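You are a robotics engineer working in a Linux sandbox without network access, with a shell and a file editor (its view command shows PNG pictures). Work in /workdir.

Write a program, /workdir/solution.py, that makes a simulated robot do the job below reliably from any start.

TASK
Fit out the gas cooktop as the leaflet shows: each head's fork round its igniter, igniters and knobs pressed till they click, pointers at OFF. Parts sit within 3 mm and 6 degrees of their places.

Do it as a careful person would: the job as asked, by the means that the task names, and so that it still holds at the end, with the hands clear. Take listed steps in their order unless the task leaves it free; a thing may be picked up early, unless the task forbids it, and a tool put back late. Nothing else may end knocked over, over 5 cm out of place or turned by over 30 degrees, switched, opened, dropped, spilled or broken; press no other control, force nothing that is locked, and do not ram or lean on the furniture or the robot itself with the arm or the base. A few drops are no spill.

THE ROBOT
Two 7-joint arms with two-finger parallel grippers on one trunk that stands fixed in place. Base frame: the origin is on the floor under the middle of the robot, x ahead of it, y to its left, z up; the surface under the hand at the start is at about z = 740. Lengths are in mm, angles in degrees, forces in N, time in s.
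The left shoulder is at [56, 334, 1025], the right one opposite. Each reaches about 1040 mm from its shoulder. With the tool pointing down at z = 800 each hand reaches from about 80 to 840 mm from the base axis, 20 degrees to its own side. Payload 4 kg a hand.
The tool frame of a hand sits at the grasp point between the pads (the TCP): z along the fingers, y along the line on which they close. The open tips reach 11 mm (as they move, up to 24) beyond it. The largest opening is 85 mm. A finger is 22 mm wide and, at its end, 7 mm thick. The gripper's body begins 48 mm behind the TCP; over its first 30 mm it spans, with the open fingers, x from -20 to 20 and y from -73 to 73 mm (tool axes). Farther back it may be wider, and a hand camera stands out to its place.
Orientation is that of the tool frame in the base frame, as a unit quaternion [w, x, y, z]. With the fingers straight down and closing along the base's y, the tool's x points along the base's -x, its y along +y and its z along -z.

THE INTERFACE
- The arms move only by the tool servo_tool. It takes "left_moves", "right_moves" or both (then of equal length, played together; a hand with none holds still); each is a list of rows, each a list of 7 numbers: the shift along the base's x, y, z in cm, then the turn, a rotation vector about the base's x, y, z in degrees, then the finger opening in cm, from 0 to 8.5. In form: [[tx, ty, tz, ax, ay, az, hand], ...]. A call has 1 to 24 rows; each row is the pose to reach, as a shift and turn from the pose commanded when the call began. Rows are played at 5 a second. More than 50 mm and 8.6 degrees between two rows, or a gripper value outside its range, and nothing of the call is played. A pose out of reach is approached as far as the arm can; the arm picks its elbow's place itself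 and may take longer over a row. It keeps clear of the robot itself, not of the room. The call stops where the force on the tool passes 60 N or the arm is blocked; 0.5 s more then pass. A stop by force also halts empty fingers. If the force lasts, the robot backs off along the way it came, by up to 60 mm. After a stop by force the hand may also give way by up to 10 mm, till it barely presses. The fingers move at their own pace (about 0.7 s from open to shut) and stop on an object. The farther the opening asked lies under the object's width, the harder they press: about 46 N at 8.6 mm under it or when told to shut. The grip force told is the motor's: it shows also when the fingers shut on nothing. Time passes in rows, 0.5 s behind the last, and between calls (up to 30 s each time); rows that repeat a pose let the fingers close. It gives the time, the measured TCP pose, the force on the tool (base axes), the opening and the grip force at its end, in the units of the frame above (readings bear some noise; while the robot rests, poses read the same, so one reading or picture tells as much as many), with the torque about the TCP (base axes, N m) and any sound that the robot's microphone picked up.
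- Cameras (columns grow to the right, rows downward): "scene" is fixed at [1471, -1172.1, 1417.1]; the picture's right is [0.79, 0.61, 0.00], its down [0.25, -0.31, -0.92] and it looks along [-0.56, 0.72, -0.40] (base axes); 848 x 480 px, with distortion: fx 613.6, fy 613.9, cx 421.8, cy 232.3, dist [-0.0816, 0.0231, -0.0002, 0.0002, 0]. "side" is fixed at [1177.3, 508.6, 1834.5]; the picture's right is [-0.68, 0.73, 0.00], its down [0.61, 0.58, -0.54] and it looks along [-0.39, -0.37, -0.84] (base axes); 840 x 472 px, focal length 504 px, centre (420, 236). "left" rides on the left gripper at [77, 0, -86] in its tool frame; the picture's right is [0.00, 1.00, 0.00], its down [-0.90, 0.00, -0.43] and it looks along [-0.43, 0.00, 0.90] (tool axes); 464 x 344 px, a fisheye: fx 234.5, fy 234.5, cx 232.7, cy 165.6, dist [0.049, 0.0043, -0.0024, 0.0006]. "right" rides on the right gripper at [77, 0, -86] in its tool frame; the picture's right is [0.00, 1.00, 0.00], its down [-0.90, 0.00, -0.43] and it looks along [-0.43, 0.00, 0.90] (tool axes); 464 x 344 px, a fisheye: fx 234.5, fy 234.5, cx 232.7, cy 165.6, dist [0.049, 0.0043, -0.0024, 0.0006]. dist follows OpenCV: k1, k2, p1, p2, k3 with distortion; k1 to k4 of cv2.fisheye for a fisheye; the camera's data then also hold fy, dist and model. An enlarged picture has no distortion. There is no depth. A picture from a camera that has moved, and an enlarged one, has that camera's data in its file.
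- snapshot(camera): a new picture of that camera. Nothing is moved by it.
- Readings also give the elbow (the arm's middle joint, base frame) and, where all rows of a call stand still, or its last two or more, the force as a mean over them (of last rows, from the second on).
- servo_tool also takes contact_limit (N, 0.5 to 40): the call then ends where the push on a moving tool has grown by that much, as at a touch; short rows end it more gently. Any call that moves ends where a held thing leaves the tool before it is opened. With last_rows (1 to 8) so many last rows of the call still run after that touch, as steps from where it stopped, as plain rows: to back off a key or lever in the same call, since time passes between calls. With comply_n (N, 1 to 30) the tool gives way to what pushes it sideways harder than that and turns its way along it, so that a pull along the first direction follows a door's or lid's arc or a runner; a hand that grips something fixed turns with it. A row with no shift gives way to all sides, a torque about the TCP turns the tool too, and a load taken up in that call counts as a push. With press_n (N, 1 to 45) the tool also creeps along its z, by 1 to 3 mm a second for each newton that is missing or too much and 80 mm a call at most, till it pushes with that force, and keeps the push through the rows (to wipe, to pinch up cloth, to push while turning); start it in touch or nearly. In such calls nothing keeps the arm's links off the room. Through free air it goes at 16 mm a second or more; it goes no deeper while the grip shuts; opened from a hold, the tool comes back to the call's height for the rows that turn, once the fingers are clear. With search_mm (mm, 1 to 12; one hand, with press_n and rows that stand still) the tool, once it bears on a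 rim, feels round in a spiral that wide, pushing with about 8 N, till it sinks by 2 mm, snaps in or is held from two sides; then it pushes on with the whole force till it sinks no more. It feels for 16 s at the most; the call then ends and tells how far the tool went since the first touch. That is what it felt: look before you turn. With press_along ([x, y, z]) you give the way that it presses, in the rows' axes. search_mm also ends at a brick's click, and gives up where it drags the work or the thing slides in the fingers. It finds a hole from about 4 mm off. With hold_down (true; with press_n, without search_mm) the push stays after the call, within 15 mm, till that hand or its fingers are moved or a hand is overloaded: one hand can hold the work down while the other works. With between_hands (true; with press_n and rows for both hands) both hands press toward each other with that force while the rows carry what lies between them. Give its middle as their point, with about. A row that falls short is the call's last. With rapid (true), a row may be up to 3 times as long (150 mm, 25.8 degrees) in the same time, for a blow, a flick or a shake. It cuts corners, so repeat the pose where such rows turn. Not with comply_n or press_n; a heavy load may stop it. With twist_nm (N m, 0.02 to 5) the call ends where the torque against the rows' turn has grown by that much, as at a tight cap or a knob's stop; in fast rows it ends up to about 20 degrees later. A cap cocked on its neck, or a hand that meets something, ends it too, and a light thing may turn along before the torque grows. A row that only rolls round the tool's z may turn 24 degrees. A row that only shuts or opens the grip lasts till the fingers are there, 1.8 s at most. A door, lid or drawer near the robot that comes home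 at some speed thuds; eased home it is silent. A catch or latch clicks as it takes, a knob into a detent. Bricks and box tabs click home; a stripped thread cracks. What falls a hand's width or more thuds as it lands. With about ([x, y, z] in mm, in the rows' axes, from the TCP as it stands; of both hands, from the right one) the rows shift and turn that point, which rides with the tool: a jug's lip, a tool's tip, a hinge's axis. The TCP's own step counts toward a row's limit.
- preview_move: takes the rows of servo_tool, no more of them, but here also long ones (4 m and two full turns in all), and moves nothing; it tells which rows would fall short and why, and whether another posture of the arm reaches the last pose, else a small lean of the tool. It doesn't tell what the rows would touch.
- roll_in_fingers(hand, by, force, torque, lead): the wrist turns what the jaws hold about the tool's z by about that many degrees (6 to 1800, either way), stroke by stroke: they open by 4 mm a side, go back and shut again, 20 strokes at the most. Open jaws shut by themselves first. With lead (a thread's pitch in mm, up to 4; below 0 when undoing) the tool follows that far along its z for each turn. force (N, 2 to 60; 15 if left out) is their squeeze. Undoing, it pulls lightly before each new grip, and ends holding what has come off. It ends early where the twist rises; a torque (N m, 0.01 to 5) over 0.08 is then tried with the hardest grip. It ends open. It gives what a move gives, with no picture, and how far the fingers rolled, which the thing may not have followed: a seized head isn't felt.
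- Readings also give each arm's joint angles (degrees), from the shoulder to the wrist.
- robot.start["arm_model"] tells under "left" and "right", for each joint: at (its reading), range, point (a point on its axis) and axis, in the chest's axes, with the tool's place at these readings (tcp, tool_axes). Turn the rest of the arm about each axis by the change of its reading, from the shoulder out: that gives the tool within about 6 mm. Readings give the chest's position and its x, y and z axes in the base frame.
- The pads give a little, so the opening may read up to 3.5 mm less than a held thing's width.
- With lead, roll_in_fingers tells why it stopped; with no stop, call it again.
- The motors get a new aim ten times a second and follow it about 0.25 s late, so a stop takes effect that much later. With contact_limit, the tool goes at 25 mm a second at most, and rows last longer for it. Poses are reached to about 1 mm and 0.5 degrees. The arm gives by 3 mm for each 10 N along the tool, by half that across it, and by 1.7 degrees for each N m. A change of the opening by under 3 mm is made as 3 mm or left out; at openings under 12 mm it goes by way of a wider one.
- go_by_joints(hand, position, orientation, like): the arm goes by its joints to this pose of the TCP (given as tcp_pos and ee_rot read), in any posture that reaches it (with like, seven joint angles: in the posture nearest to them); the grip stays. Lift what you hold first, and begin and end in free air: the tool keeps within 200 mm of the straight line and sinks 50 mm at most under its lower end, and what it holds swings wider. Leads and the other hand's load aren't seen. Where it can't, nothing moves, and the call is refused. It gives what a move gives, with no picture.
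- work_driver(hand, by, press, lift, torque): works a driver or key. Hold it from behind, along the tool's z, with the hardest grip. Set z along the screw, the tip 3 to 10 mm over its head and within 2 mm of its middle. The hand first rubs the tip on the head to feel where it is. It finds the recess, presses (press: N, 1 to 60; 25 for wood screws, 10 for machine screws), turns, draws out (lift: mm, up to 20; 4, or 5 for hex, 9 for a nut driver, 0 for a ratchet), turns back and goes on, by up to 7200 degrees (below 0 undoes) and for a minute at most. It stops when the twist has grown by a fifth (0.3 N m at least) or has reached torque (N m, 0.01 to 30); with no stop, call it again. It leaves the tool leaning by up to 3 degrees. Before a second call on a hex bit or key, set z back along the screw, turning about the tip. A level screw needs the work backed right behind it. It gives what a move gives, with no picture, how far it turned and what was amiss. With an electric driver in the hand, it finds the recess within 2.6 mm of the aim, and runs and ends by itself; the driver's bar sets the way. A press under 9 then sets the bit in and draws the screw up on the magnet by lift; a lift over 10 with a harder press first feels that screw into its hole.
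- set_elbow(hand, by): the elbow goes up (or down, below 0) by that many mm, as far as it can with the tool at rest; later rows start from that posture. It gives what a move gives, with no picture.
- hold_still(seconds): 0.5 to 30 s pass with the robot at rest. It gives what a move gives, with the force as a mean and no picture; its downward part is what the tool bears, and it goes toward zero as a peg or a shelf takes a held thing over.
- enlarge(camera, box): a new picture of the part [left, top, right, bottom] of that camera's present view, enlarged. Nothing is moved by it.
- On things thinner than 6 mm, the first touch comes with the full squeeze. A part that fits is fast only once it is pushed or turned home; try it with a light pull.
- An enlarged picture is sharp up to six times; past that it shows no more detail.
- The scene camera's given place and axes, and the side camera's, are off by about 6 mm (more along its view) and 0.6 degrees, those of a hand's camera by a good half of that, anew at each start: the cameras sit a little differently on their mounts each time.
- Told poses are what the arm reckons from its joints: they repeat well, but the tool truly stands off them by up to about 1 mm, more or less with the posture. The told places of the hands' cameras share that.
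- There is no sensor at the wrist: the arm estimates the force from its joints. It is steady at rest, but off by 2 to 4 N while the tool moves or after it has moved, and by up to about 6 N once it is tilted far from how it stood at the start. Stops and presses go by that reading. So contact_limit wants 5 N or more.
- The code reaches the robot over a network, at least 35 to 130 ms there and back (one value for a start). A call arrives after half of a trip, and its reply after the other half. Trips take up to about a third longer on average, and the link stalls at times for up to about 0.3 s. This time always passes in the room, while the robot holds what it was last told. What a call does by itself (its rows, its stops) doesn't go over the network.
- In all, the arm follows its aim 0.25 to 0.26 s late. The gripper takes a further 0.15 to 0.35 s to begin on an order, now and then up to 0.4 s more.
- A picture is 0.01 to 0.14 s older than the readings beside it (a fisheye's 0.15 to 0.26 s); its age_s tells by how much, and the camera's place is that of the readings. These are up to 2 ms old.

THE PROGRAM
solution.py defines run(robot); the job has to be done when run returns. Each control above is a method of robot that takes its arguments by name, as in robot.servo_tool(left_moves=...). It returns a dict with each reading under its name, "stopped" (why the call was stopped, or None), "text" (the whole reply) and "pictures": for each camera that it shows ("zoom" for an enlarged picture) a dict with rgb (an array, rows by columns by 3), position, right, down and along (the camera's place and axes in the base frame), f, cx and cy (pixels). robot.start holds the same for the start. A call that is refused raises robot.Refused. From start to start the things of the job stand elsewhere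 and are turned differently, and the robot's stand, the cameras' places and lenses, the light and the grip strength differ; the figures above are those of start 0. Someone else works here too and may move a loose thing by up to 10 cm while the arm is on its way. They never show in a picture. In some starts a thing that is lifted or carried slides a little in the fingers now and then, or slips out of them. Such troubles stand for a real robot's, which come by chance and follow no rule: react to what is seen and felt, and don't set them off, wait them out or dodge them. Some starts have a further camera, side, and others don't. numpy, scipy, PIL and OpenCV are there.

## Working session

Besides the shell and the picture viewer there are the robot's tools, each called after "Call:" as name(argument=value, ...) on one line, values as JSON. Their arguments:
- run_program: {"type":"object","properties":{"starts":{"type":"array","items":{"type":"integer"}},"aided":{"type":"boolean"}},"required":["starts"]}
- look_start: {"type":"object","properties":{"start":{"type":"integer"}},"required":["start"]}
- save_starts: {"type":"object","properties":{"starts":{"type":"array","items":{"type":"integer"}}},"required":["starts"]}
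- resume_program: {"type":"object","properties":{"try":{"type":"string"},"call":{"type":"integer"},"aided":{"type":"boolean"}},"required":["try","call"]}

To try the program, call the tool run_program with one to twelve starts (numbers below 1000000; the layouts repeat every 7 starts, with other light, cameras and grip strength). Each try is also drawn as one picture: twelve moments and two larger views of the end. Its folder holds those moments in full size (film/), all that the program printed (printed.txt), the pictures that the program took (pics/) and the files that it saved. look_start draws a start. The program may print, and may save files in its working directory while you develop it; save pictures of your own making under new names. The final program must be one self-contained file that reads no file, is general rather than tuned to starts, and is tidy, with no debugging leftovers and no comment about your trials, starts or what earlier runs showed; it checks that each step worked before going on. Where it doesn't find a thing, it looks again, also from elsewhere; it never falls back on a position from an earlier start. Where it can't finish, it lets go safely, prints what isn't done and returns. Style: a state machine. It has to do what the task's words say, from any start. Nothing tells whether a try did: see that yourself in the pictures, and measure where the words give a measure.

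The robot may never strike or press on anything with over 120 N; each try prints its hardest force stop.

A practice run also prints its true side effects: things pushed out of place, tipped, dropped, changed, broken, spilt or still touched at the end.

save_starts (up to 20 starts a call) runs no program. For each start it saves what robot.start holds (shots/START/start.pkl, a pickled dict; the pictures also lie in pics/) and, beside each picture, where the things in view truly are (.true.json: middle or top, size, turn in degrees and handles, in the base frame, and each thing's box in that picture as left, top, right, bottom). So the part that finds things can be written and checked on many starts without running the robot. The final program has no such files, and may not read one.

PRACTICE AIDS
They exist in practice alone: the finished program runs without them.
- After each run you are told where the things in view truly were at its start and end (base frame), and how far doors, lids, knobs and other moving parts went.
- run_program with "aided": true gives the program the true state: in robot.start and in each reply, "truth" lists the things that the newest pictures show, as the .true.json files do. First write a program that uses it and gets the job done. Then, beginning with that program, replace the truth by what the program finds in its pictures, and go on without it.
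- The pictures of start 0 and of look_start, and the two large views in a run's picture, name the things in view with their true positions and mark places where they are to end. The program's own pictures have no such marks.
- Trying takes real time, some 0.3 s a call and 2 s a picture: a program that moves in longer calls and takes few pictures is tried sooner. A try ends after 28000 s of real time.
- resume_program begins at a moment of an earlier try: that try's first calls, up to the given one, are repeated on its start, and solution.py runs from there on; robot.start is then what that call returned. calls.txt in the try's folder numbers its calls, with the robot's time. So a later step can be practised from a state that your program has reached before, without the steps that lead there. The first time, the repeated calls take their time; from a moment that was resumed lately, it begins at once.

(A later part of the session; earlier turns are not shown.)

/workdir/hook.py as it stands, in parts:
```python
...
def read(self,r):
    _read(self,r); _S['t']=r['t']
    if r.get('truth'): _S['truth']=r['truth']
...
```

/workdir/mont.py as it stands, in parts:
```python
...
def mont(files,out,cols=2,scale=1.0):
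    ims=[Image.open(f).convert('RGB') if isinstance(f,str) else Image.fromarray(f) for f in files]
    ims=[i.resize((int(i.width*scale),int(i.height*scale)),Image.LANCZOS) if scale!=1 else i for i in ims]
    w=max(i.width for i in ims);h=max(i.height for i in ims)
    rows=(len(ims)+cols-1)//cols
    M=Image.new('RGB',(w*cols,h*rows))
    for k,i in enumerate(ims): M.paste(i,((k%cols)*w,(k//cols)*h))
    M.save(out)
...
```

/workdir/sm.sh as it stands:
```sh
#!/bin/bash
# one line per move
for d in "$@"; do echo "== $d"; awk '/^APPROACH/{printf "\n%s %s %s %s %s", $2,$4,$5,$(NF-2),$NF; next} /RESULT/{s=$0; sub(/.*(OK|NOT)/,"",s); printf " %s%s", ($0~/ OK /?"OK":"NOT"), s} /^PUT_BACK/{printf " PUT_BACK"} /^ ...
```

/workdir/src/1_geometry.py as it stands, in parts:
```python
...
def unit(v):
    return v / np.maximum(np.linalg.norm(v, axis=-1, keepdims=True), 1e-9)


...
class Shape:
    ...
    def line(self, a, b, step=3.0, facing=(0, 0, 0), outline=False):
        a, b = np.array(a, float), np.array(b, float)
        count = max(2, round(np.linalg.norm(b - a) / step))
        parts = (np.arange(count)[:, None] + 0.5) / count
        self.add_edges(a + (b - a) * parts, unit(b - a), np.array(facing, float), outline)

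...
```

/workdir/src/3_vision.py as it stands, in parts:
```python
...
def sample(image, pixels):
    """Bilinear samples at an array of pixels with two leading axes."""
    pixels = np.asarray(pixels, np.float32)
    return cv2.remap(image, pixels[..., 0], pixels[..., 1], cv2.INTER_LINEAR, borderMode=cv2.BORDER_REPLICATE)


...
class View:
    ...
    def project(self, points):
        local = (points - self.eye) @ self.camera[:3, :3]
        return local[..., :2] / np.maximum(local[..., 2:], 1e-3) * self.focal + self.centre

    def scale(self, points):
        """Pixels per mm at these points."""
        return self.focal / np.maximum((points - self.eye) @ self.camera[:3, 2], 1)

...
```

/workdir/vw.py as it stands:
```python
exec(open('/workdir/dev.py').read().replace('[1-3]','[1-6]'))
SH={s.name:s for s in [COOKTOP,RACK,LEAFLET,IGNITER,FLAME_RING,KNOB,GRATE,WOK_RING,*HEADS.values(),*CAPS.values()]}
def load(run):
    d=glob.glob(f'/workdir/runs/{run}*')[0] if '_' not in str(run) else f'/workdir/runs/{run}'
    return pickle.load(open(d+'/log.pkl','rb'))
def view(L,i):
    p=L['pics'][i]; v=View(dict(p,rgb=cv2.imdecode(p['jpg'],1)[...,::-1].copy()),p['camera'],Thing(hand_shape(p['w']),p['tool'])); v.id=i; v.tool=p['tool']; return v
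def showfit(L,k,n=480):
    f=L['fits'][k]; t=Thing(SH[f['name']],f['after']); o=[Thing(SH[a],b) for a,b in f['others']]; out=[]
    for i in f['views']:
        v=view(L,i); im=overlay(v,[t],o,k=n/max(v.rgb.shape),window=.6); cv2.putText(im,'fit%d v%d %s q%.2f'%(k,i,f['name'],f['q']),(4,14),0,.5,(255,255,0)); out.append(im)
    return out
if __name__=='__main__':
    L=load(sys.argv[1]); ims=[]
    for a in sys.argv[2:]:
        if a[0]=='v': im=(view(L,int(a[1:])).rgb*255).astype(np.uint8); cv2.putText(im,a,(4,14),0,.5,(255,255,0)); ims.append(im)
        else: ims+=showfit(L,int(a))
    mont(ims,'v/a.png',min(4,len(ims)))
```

Call:
run_program(starts=[21,22,23,24,25,26,27], aided=true)

```text
start 21: the program ran to its end; ended at 333 s after 231 calls; force stops 0; side effects: none; picture: runs/013_start21/film.png
truly, at the start (base frame, mm): gas cooktop middle [657.0, -15.0, 772.0], turned 88.0 degrees; large burner head middle [782.0, -295.0, 746.0], turned 94.0 degrees; large burner cap middle [490.0, -304.0, 746.0], turned 82.0 degrees; pan grate middle [820.0, -466.0, 766.0], turned 65.0 degrees; medium burner head middle [683.0, -296.0, 746.0], turned 101.0 degrees; medium burner cap middle [635.0, 284.0, 746.0], turned 75.0 degrees; pan grate middle [552.0, -503.0, 766.0], turned 100.0 degrees; small burner head middle [577.0, -328.0, 746.0], turned 95.0 degrees; small burner cap middle [484.0, 268.0, 746.0], turned 57.0 degrees; pan grate middle [510.0, 477.0, 766.0], turned 102.0 degrees; flame ring middle [725.0, 337.0, 747.0], turned 86.0 degrees; wok ring middle [696.0, 563.0, 752.0], turned 89.0 degrees; igniter middle [785.0, 275.0, 763.0], turned 90.0 degrees; burner knob middle [868.0, 309.0, 752.0], turned 93.0 degrees; igniter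 middle [740.0, 275.0, 763.0], turned 90.0 degrees; burner knob middle [903.0, 394.0, 752.0], turned 86.0 degrees
truly, at the end (base frame, mm): gas cooktop middle [657.0, -15.0, 772.0], turned 88.0 degrees; large burner head middle [566.0, -120.0, 803.0], turned 84.0 degrees; large burner cap middle [490.0, -304.0, 746.0], turned 82.0 degrees; pan grate middle [820.0, -466.0, 766.0], turned 65.0 degrees; medium burner head middle [589.0, -65.0, 797.0], turned 95.0 degrees; medium burner cap middle [635.0, 284.0, 746.0], turned 75.0 degrees; pan grate middle [552.0, -503.0, 766.0], turned 100.0 degrees; small burner head middle [741.0, 87.0, 800.0], turned 88.0 degrees; small burner cap middle [484.0, 268.0, 746.0], turned 57.0 degrees; pan grate middle [510.0, 477.0, 766.0], turned 102.0 degrees; flame ring middle [725.0, 337.0, 747.0], turned 86.0 degrees; wok ring middle [696.0, 563.0, 752.0], turned 89.0 degrees; igniter middle [717.0, 88.0, 804.0], turned 75.0 degrees; burner knob middle [868.0, 309.0, 752.0], turned 93.0 degrees; igniter middle [550.0, -20.0, 792.0], turned 109.0 degrees; burner knob middle [903.0, 394.0, 752.0], turned 86.0 degrees
Not done: large head, flame ring, large cap, small cap, large knob, medium knob, small knob, large grate, medium grate, small grate, wok ring

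start 22: the program ran to its end; ended at 245 s after 173 calls; force stops 0; side effects: none; picture: runs/013_start22/film.png
truly, at the start (base frame, mm): gas cooktop middle [655.0, 12.0, 772.0], turned 90.0 degrees; large burner head middle [805.0, -306.0, 746.0], turned 78.0 degrees; large burner cap middle [412.0, -279.0, 746.0], turned 80.0 degrees; pan grate middle [769.0, -488.0, 766.0], turned 79.0 degrees; medium burner head middle [682.0, -275.0, 746.0], turned 87.0 degrees; medium burner cap middle [608.0, 322.0, 746.0], turned 74.0 degrees; pan grate middle [478.0, -460.0, 766.0], turned 98.0 degrees; small burner head middle [581.0, -260.0, 746.0], turned 95.0 degrees; small burner cap middle [514.0, 290.0, 746.0], turned 106.0 degrees; pan grate middle [450.0, 458.0, 766.0], turned 90.0 degrees; flame ring middle [693.0, 380.0, 747.0], turned 97.0 degrees; wok ring middle [664.0, 495.0, 752.0], turned 85.0 degrees; igniter middle [785.0, 275.0, 763.0], turned 90.0 degrees; burner knob middle [909.0, 331.0, 752.0], turned 88.0 degrees; igniter middle [740.0, 275.0, 763.0], turned 90.0 degrees; burner knob middle [786.0, 337.0, 752.0], turned 92.0 degrees
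truly, at the end (base frame, mm): gas cooktop middle [655.0, 12.0, 772.0], turned 90.0 degrees; large burner head middle [745.0, -250.0, 746.0], turned 74.0 degrees; large burner cap middle [412.0, -279.0, 746.0], turned 80.0 degrees; pan grate middle [769.0, -488.0, 766.0], turned 79.0 degrees; medium burner head middle [537.0, 117.0, 801.0], turned 94.0 degrees; medium burner cap middle [608.0, 322.0, 746.0], turned 74.0 degrees; pan grate middle [478.0, -460.0, 766.0], turned 98.0 degrees; small burner head middle [609.0, -198.0, 792.0], turned 93.0 degrees; small burner cap middle [514.0, 290.0, 746.0], turned 106.0 degrees; pan grate middle [450.0, 458.0, 766.0], turned 90.0 degrees; flame ring middle [693.0, 380.0, 747.0], turned 97.0 degrees; wok ring middle [664.0, 495.0, 752.0], turned 85.0 degrees; igniter middle [643.0, 310.0, 746.0], turned 6.0 degrees; burner knob middle [909.0, 331.0, 752.0], turned 88.0 degrees; igniter middle [487.0, 126.0, 794.0], turned 63.0 degrees; burner knob middle [786.0, 338.0, 752.0], turned 91.0 degrees
Not done: small head, medium cap, small cap, large knob, medium knob, small knob, large grate, medium grate, small grate, wok ring

start 23: the program ran to its end; ended at 312 s after 224 calls; force stops 0; side effects: none; picture: runs/013_start23/film.png
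truly, at the start (base frame, mm): gas cooktop middle [666.0, -10.0, 772.0], turned 90.0 degrees; large burner head middle [783.0, -316.0, 746.0], turned 81.0 degrees; large burner cap middle [419.0, -288.0, 746.0], turned 97.0 degrees; pan grate middle [779.0, -477.0, 766.0], turned 79.0 degrees; medium burner head middle [679.0, -315.0, 746.0], turned 83.0 degrees; medium burner cap middle [631.0, 280.0, 746.0], turned 82.0 degrees; pan grate middle [478.0, -443.0, 766.0], turned 96.0 degrees; small burner head middle [564.0, -283.0, 746.0], turned 104.0 degrees; small burner cap middle [454.0, 258.0, 746.0], turned 91.0 degrees; pan grate middle [484.0, 453.0, 766.0], turned 93.0 degrees; flame ring middle [707.0, 362.0, 747.0], turned 88.0 degrees; wok ring middle [696.0, 489.0, 752.0], turned 96.0 degrees; igniter middle [785.0, 275.0, 763.0], turned 90.0 degrees; burner knob middle [914.0, 274.0, 752.0], turned 81.0 degrees; igniter middle [740.0, 275.0, 763.0], turned 90.0 degrees; burner knob middle [857.0, 432.0, 752.0], turned 88.0 degrees
truly, at the end (base frame, mm): gas cooktop middle [666.0, -10.0, 772.0], turned 90.0 degrees; large burner head middle [593.0, -160.0, 798.0], turned 97.0 degrees; large burner cap middle [419.0, -288.0, 746.0], turned 97.0 degrees; pan grate middle [779.0, -477.0, 766.0], turned 79.0 degrees; medium burner head middle [547.0, 95.0, 800.0], turned 89.0 degrees; medium burner cap middle [631.0, 280.0, 746.0], turned 82.0 degrees; pan grate middle [478.0, -443.0, 766.0], turned 96.0 degrees; small burner head middle [719.0, 56.0, 792.0], turned 67.0 degrees; small burner cap middle [454.0, 258.0, 746.0], turned 91.0 degrees; pan grate middle [484.0, 453.0, 766.0], turned 93.0 degrees; flame ring middle [707.0, 362.0, 747.0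], turned 88.0 degrees; wok ring middle [696.0, 489.0, 752.0], turned 96.0 degrees; igniter middle [593.0, 156.0, 792.0], turned 148.0 degrees; burner knob middle [914.0, 274.0, 752.0], turned 81.0 degrees; igniter middle [548.0, -116.0, 804.0], turned 61.0 degrees; burner knob middle [857.0, 432.0, 752.0], turned 88.0 degrees
Not done: small head, medium cap, small cap, large knob, medium knob, small knob, large grate, medium grate, small grate, wok ring

start 24: the program ran to its end; ended at 373 s after 265 calls; force stops 0; side effects: none; picture: runs/013_start24/film.png
truly, at the start (base frame, mm): gas cooktop middle [678.0, -9.0, 772.0], turned 85.0 degrees; large burner head middle [776.0, -307.0, 746.0], turned 95.0 degrees; large burner cap middle [468.0, -312.0, 746.0], turned 65.0 degrees; pan grate middle [748.0, -468.0, 766.0], turned 80.0 degrees; medium burner head middle [680.0, -287.0, 746.0], turned 91.0 degrees; medium burner cap middle [608.0, 303.0, 746.0], turned 84.0 degrees; pan grate middle [468.0, -485.0, 766.0], turned 95.0 degrees; small burner head middle [592.0, -313.0, 746.0], turned 106.0 degrees; small burner cap middle [501.0, 280.0, 746.0], turned 79.0 degrees; pan grate middle [493.0, 461.0, 766.0], turned 75.0 degrees; flame ring middle [666.0, 394.0, 747.0], turned 79.0 degrees; wok ring middle [693.0, 551.0, 752.0], turned 88.0 degrees; igniter middle [785.0, 275.0, 763.0], turned 90.0 degrees; burner knob middle [808.0, 335.0, 752.0], turned 63.0 degrees; igniter middle [740.0, 275.0, 763.0], turned 90.0 degrees; burner knob middle [884.0, 367.0, 752.0], turned 77.0 degrees
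truly, at the end (base frame, mm): gas cooktop middle [678.0, -9.0, 772.0], turned 85.0 degrees; large burner head middle [733.0, -256.0, 746.0], turned 74.0 degrees; large burner cap middle [468.0, -312.0, 746.0], turned 65.0 degrees; pan grate middle [748.0, -468.0, 766.0], turned 80.0 degrees; medium burner head middle [537.0, 76.0, 797.0], turned 82.0 degrees; medium burner cap middle [608.0, 303.0, 746.0], turned 84.0 degrees; pan grate middle [468.0, -485.0, 766.0], turned 95.0 degrees; small burner head middle [768.0, 90.0, 800.0], turned 85.0 degrees; small burner cap middle [501.0, 280.0, 746.0], turned 79.0 degrees; pan grate middle [493.0, 461.0, 766.0], turned 75.0 degrees; flame ring middle [666.0, 394.0, 747.0], turned 79.0 degrees; wok ring middle [693.0, 551.0, 752.0], turned 88.0 degrees; igniter middle [743.0, 91.0, 804.0], turned 82.0 degrees; burner knob middle [808.0, 335.0, 752.0], turned 63.0 degrees; igniter middle [539.0, 108.0, 804.0], turned 84.0 degrees; burner knob middle [884.0, 367.0, 752.0], turned 77.0 degrees
Not done: large head, flame ring, large cap, small cap, large knob, medium knob, small knob, large grate, medium grate, small grate, wok ring

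start 25: the program ran to its end; ended at 709 s after 506 calls; force stops 0; side effects: none; picture: runs/013_start25/film.png
truly, at the start (base frame, mm): gas cooktop middle [689.0, -4.0, 772.0], turned 94.0 degrees; large burner head middle [790.0, -299.0, 746.0], turned 67.0 degrees; large burner cap middle [455.0, -300.0, 746.0], turned 90.0 degrees; pan grate middle [769.0, -465.0, 766.0], turned 84.0 degrees; medium burner head middle [678.0, -313.0, 746.0], turned 109.0 degrees; medium burner cap middle [624.0, 306.0, 746.0], turned 81.0 degrees; pan grate middle [493.0, -469.0, 766.0], turned 83.0 degrees; small burner head middle [586.0, -303.0, 746.0], turned 94.0 degrees; small burner cap middle [445.0, 297.0, 746.0], turned 78.0 degrees; pan grate middle [489.0, 478.0, 766.0], turned 96.0 degrees; flame ring middle [699.0, 395.0, 747.0], turned 86.0 degrees; wok ring middle [683.0, 542.0, 752.0], turned 104.0 degrees; igniter middle [785.0, 275.0, 763.0], turned 90.0 degrees; burner knob middle [856.0, 340.0, 752.0], turned 74.0 degrees; igniter middle [740.0, 275.0, 763.0], turned 90.0 degrees; burner knob middle [773.0, 422.0, 752.0], turned 90.0 degrees
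truly, at the end (base frame, mm): gas cooktop middle [689.0, -4.0, 772.0], turned 94.0 degrees; large burner head middle [583.0, -155.0, 797.0], turned 91.0 degrees; large burner cap middle [455.0, -300.0, 746.0], turned 90.0 degrees; pan grate middle [772.0, -289.0, 789.0], turned 89.0 degrees; medium burner head middle [667.0, -241.0, 764.0], turned 138.0 degrees; medium burner cap middle [624.0, 306.0, 746.0], turned 81.0 degrees; pan grate middle [572.0, 92.0, 812.0], turned 94.0 degrees; small burner head middle [730.0, 100.0, 797.0], turned 130.0 degrees; small burner cap middle [445.0, 297.0, 746.0], turned 78.0 degrees; pan grate middle [771.0, 106.0, 812.0], turned 94.0 degrees; flame ring middle [699.0, 395.0, 747.0], turned 86.0 degrees; wok ring middle [683.0, 542.0, 752.0], turned 104.0 degrees; igniter middle [738.0, 104.0, 804.0], turned 81.0 degrees; burner knob middle [856.0, -100.0, 803.0], turned 94.0 degrees; igniter middle [579.0, -118.0, 804.0], turned 61.0 degrees; burner knob middle [799.0, 243.0, 758.0], turned 3.0 degrees
The cooktop is fitted out.

start 26: the program ran to its end; ended at 805 s after 584 calls; force stops 0; side effects: none; picture: runs/013_start26/film.png
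truly, at the start (base frame, mm): gas cooktop middle [689.0, -13.0, 772.0], turned 89.0 degrees; large burner head middle [825.0, -297.0, 746.0], turned 103.0 degrees; large burner cap middle [510.0, -312.0, 746.0], turned 92.0 degrees; pan grate middle [737.0, -451.0, 766.0], turned 86.0 degrees; medium burner head middle [692.0, -293.0, 746.0], turned 59.0 degrees; medium burner cap middle [611.0, 289.0, 746.0], turned 81.0 degrees; pan grate middle [509.0, -492.0, 766.0], turned 90.0 degrees; small burner head middle [595.0, -304.0, 746.0], turned 93.0 degrees; small burner cap middle [500.0, 277.0, 746.0], turned 105.0 degrees; pan grate middle [506.0, 469.0, 766.0], turned 123.0 degrees; flame ring middle [691.0, 398.0, 747.0], turned 102.0 degrees; wok ring middle [705.0, 530.0, 752.0], turned 90.0 degrees; igniter middle [785.0, 275.0, 763.0], turned 90.0 degrees; burner knob middle [869.0, 291.0, 752.0], turned 89.0 degrees; igniter middle [740.0, 275.0, 763.0], turned 90.0 degrees; burner knob middle [774.0, 344.0, 752.0], turned 84.0 degrees
truly, at the end (base frame, mm): gas cooktop middle [689.0, -13.0, 772.0], turned 89.0 degrees; large burner head middle [748.0, -248.0, 768.0], turned 126.0 degrees; large burner cap middle [510.0, -312.0, 746.0], turned 92.0 degrees; pan grate middle [580.0, 93.0, 812.0], turned 89.0 degrees; medium burner head middle [571.0, 93.0, 800.0], turned 90.0 degrees; medium burner cap middle [580.0, 93.0, 807.0], turned 64.0 degrees; pan grate middle [612.0, -117.0, 812.0], turned 89.0 degrees; small burner head middle [656.0, -142.0, 797.0], turned 92.0 degrees; small burner cap middle [500.0, 277.0, 746.0], turned 105.0 degrees; pan grate middle [781.0, 90.0, 812.0], turned 89.0 degrees; flame ring middle [691.0, 398.0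, 747.0], turned 102.0 degrees; wok ring middle [613.0, -118.0, 844.0], turned -1.0 degrees; igniter middle [741.0, 207.0, 746.0], turned 117.0 degrees; burner knob middle [846.0, -186.0, 803.0], turned 88.0 degrees; igniter middle [569.0, -117.0, 804.0], turned 64.0 degrees; burner knob middle [847.0, -124.0, 803.0], turned 89.0 degrees
The cooktop is fitted out.

start 27: the program ran to its end; ended at 326 s after 236 calls; force stops 0; side effects: none; picture: runs/013_start27/film.png
truly, at the start (base frame, mm): gas cooktop middle [692.0, -5.0, 772.0], turned 94.0 degrees; large burner head middle [781.0, -295.0, 746.0], turned 84.0 degrees; large burner cap middle [481.0, -295.0, 746.0], turned 101.0 degrees; pan grate middle [764.0, -466.0, 766.0], turned 69.0 degrees; medium burner head middle [683.0, -290.0, 746.0], turned 81.0 degrees; medium burner cap middle [639.0, 282.0, 746.0], turned 98.0 degrees; pan grate middle [466.0, -464.0, 766.0], turned 71.0 degrees; small burner head middle [583.0, -281.0, 746.0], turned 95.0 degrees; small burner cap middle [563.0, 305.0, 746.0], turned 73.0 degrees; pan grate middle [513.0, 445.0, 766.0], turned 93.0 degrees; flame ring middle [682.0, 372.0, 747.0], turned 62.0 degrees; wok ring middle [698.0, 537.0, 752.0], turned 90.0 degrees; igniter middle [785.0, 275.0, 763.0], turned 90.0 degrees; burner knob middle [896.0, 294.0, 752.0], turned 77.0 degrees; igniter middle [740.0, 275.0, 763.0], turned 90.0 degrees; burner knob middle [768.0, 405.0, 752.0], turned 119.0 degrees
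truly, at the end (base frame, mm): gas cooktop middle [692.0, -5.0, 772.0], turned 94.0 degrees; large burner head middle [624.0, -171.0, 797.0], turned 92.0 degrees; large burner cap middle [481.0, -295.0, 746.0], turned 101.0 degrees; pan grate middle [764.0, -466.0, 766.0], turned 69.0 degrees; medium burner head middle [693.0, -134.0, 792.0], turned 90.0 degrees; medium burner cap middle [639.0, 282.0, 746.0], turned 98.0 degrees; pan grate middle [466.0, -464.0, 766.0], turned 71.0 degrees; small burner head middle [751.0, -49.0, 792.0], turned 51.0 degrees; small burner cap middle [563.0, 305.0, 746.0], turned 73.0 degrees; pan grate middle [513.0, 445.0, 766.0], turned 93.0 degrees; flame ring middle [682.0, 372.0, 747.0], turned 62.0 degrees; wok ring middle [698.0, 537.0, 752.0], turned 90.0 degrees; igniter middle [741.0, 104.0, 804.0], turned 84.0 degrees; burner knob middle [896.0, 294.0, 752.0], turned 77.0 degrees; igniter middle [582.0, -118.0, 804.0], turned 60.0 degrees; burner knob middle [768.0, 405.0, 752.0], turned 119.0 degrees
Not done: small head, small cap, large knob, medium knob, small knob, large grate, medium grate, small grate, wok ring
```

```bash
cd /workdir; grep -h "^DROP" runs/013*/log.txt | python3 -c "
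import sys,re,numpy as np
R=[]
for l in sys.stdin:
    m=re.match(r'DROP (.*) from \[(.*?)\] to \[(.*?)\] yaw (\S+) tilt (\S+) size (\[.*?\])',l); a=np.array(m[2].split(),float); c=np.array(m[3].split(),float)
    R.append((m[1].split()[-1] if 'ring' not in m[1] else m[1],'%d/%d/%s'%(np.linalg.norm(a[:2]-c[:2]),a[2]-c[2],m[5])))
for n in sorted({r[0] for r in R}): print(n,' '.join(r[1] for r in R if r[0]==n))
"; ./sm.sh 013_start21 | cut -c1-120 | tail -12; grep -h DROP runs/013_start21/log.txt | cut -c1-150
```

```text
cap 30/89/0
grate 24/31/16 2/9/0 3/9/0 42/98/0 1/8/0 10/41/0 9/98/0 18/20/1
head 24/37/11 37/42/0 30/59/11 15/17/0 11/75/0 36/48/11 19/60/0 18/63/0 7/53/12 6/46/0 30/52/10 30/78/0 48/56/73 8/51/10 24/55/69 13/59/0 22/30/10 18/44/9 22/20/16 13/60/0
igniter 20/30/90 2/29/63 140/59/90 1/31/0 18/32/90 2/22/0 1/21/0 0/21/0 15/20/0 18/22/0 21/12/0 9/28/0 30/61/90 16/11/0 50/13/0
knob 41/60/90 19/5/0 29/10/0 2/16/0 1/17/0 33/27/0
== 013_start21
 SEARCH
t=56 medium igniter left 0.0 OK click [-0.1 0. 0.7 -0.1 0.1]
t=88 large igniter left 0.0
t=114 small igniter left 0.0 OK click [-0. 0.2 0.7 -0.3 0.1]
t=144 medium head right 0.4
t=173 large head right 0.6 probe NOT [-2.6 3.5 4.6 -3.4 2. ]
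t=223 large head right 0.0 SEARCH lost: ['large head']
t=267 small head right 3.0
t=294 small head left 0.1 OK [-0.6 -0.3 0.4 -1.3 0.2]
   #231 332.9 r n4  [ 539.7 -430.1 1059.8] h-0 t10 err [-0.3
DROP igniter from [557. -39. 822.  60.   0.] to [550. -20. 792.] yaw 109.0 tilt 90 size [12.0, 12.0, 33.0] [49, 50] [51, 52]
DROP medium head from [574. -50. 835.  92.   0.] to [584. -72. 798.] yaw 93.0 tilt 11 size [52.0, 69.0, 12.0] [62, 63] [64, 65]
DROP small head from [666. -69. 834.  91.   0.] to [ 649. -102.  792.] yaw 97.0 tilt 0 size [42.0, 59.0, 12.0] [92, 93] [94, 95]
```

```bash
cd /workdir && cat > dr.py <<'EOF'
exec(open('vw.py').read().split("if __name__")[0])
def drops():
    out=[]
    for f in sorted(glob.glob('runs/*/drops.pkl')):
        L=load(f.split('/')[1])
        for d in pickle.load(open(f,'rb')): d['L']=L; d['run']=f.split('/')[1]; out.append(d)
    return out
if __name__=='__main__':
    ims=[]
    for k,d in enumerate(drops()):
        if d['truth']['tilt']>int(sys.argv[1]) and d['close']:
            im=(view(d['L'],d['close'][0]).rgb**.8*255).astype(np.uint8); im=cv2.resize(im,None,fx=380/max(im.shape),fy=380/max(im.shape),interpolation=cv2.INTER_AREA)
            cv2.putText(im,'%d %s t%d'%(k,d['name'],d['truth']['tilt']),(4,14),0,.5,(255,0,0)); ims.append(im)
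    mont(ims,'v/a.png',5)
EOF
python3 dr.py 15
```

```text
(no output)
```

View /workdir/v/a.png

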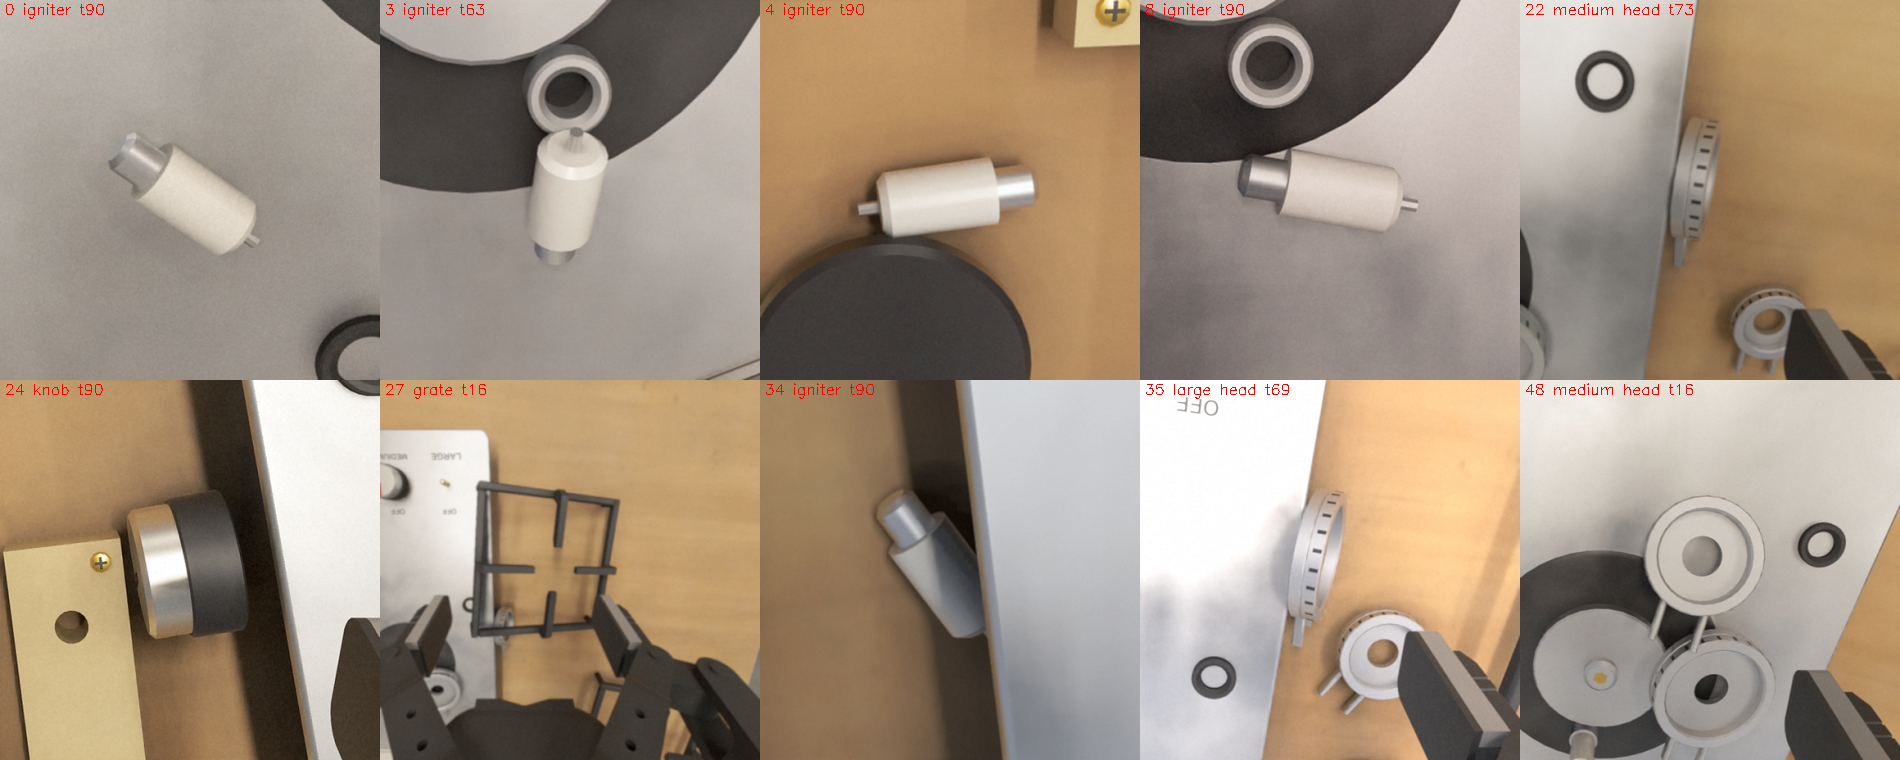

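```bash
cd /workdir && python3 - <<'EOF'
exec(open('dr.py').read().split("if __name__")[0])
D=drops(); ims=[]
for k in (4,24,35):
    d=D[k]; v=view(d['L'],d['close'][1 if k!=4 else 0]); c=np.array(d['truth']['centre'],float); s=v.scale(c[None])[0]; u=v.project(c); R={4:22,24:28,35:45}[k]
    g=np.dstack(np.meshgrid(np.linspace(-R,R,600),np.linspace(-R,R,600)))*s+u
    im=(sample(v.rgb,g)**.8*255).astype(np.uint8); n=600/(2*R)
    for i in range(0,2*R,5): cv2.line(im,(int(i*n),590),(int(i*n),600),(255,0,0)); cv2.line(im,(0,int(i*n)),(10,int(i*n)),(255,0,0))
    ims.append(im); print(k,d['truth'],unit(v.eye-c))
mont(ims,'v/a.png',3)
EOF
```

```text
Traceback (most recent call last):
  File "<stdin>", line 1, in <module>
  File "<string>", line 1
    exec(open('vw.py').read().split("
                                    ^
SyntaxError: unterminated string literal (detected at line 1)
```

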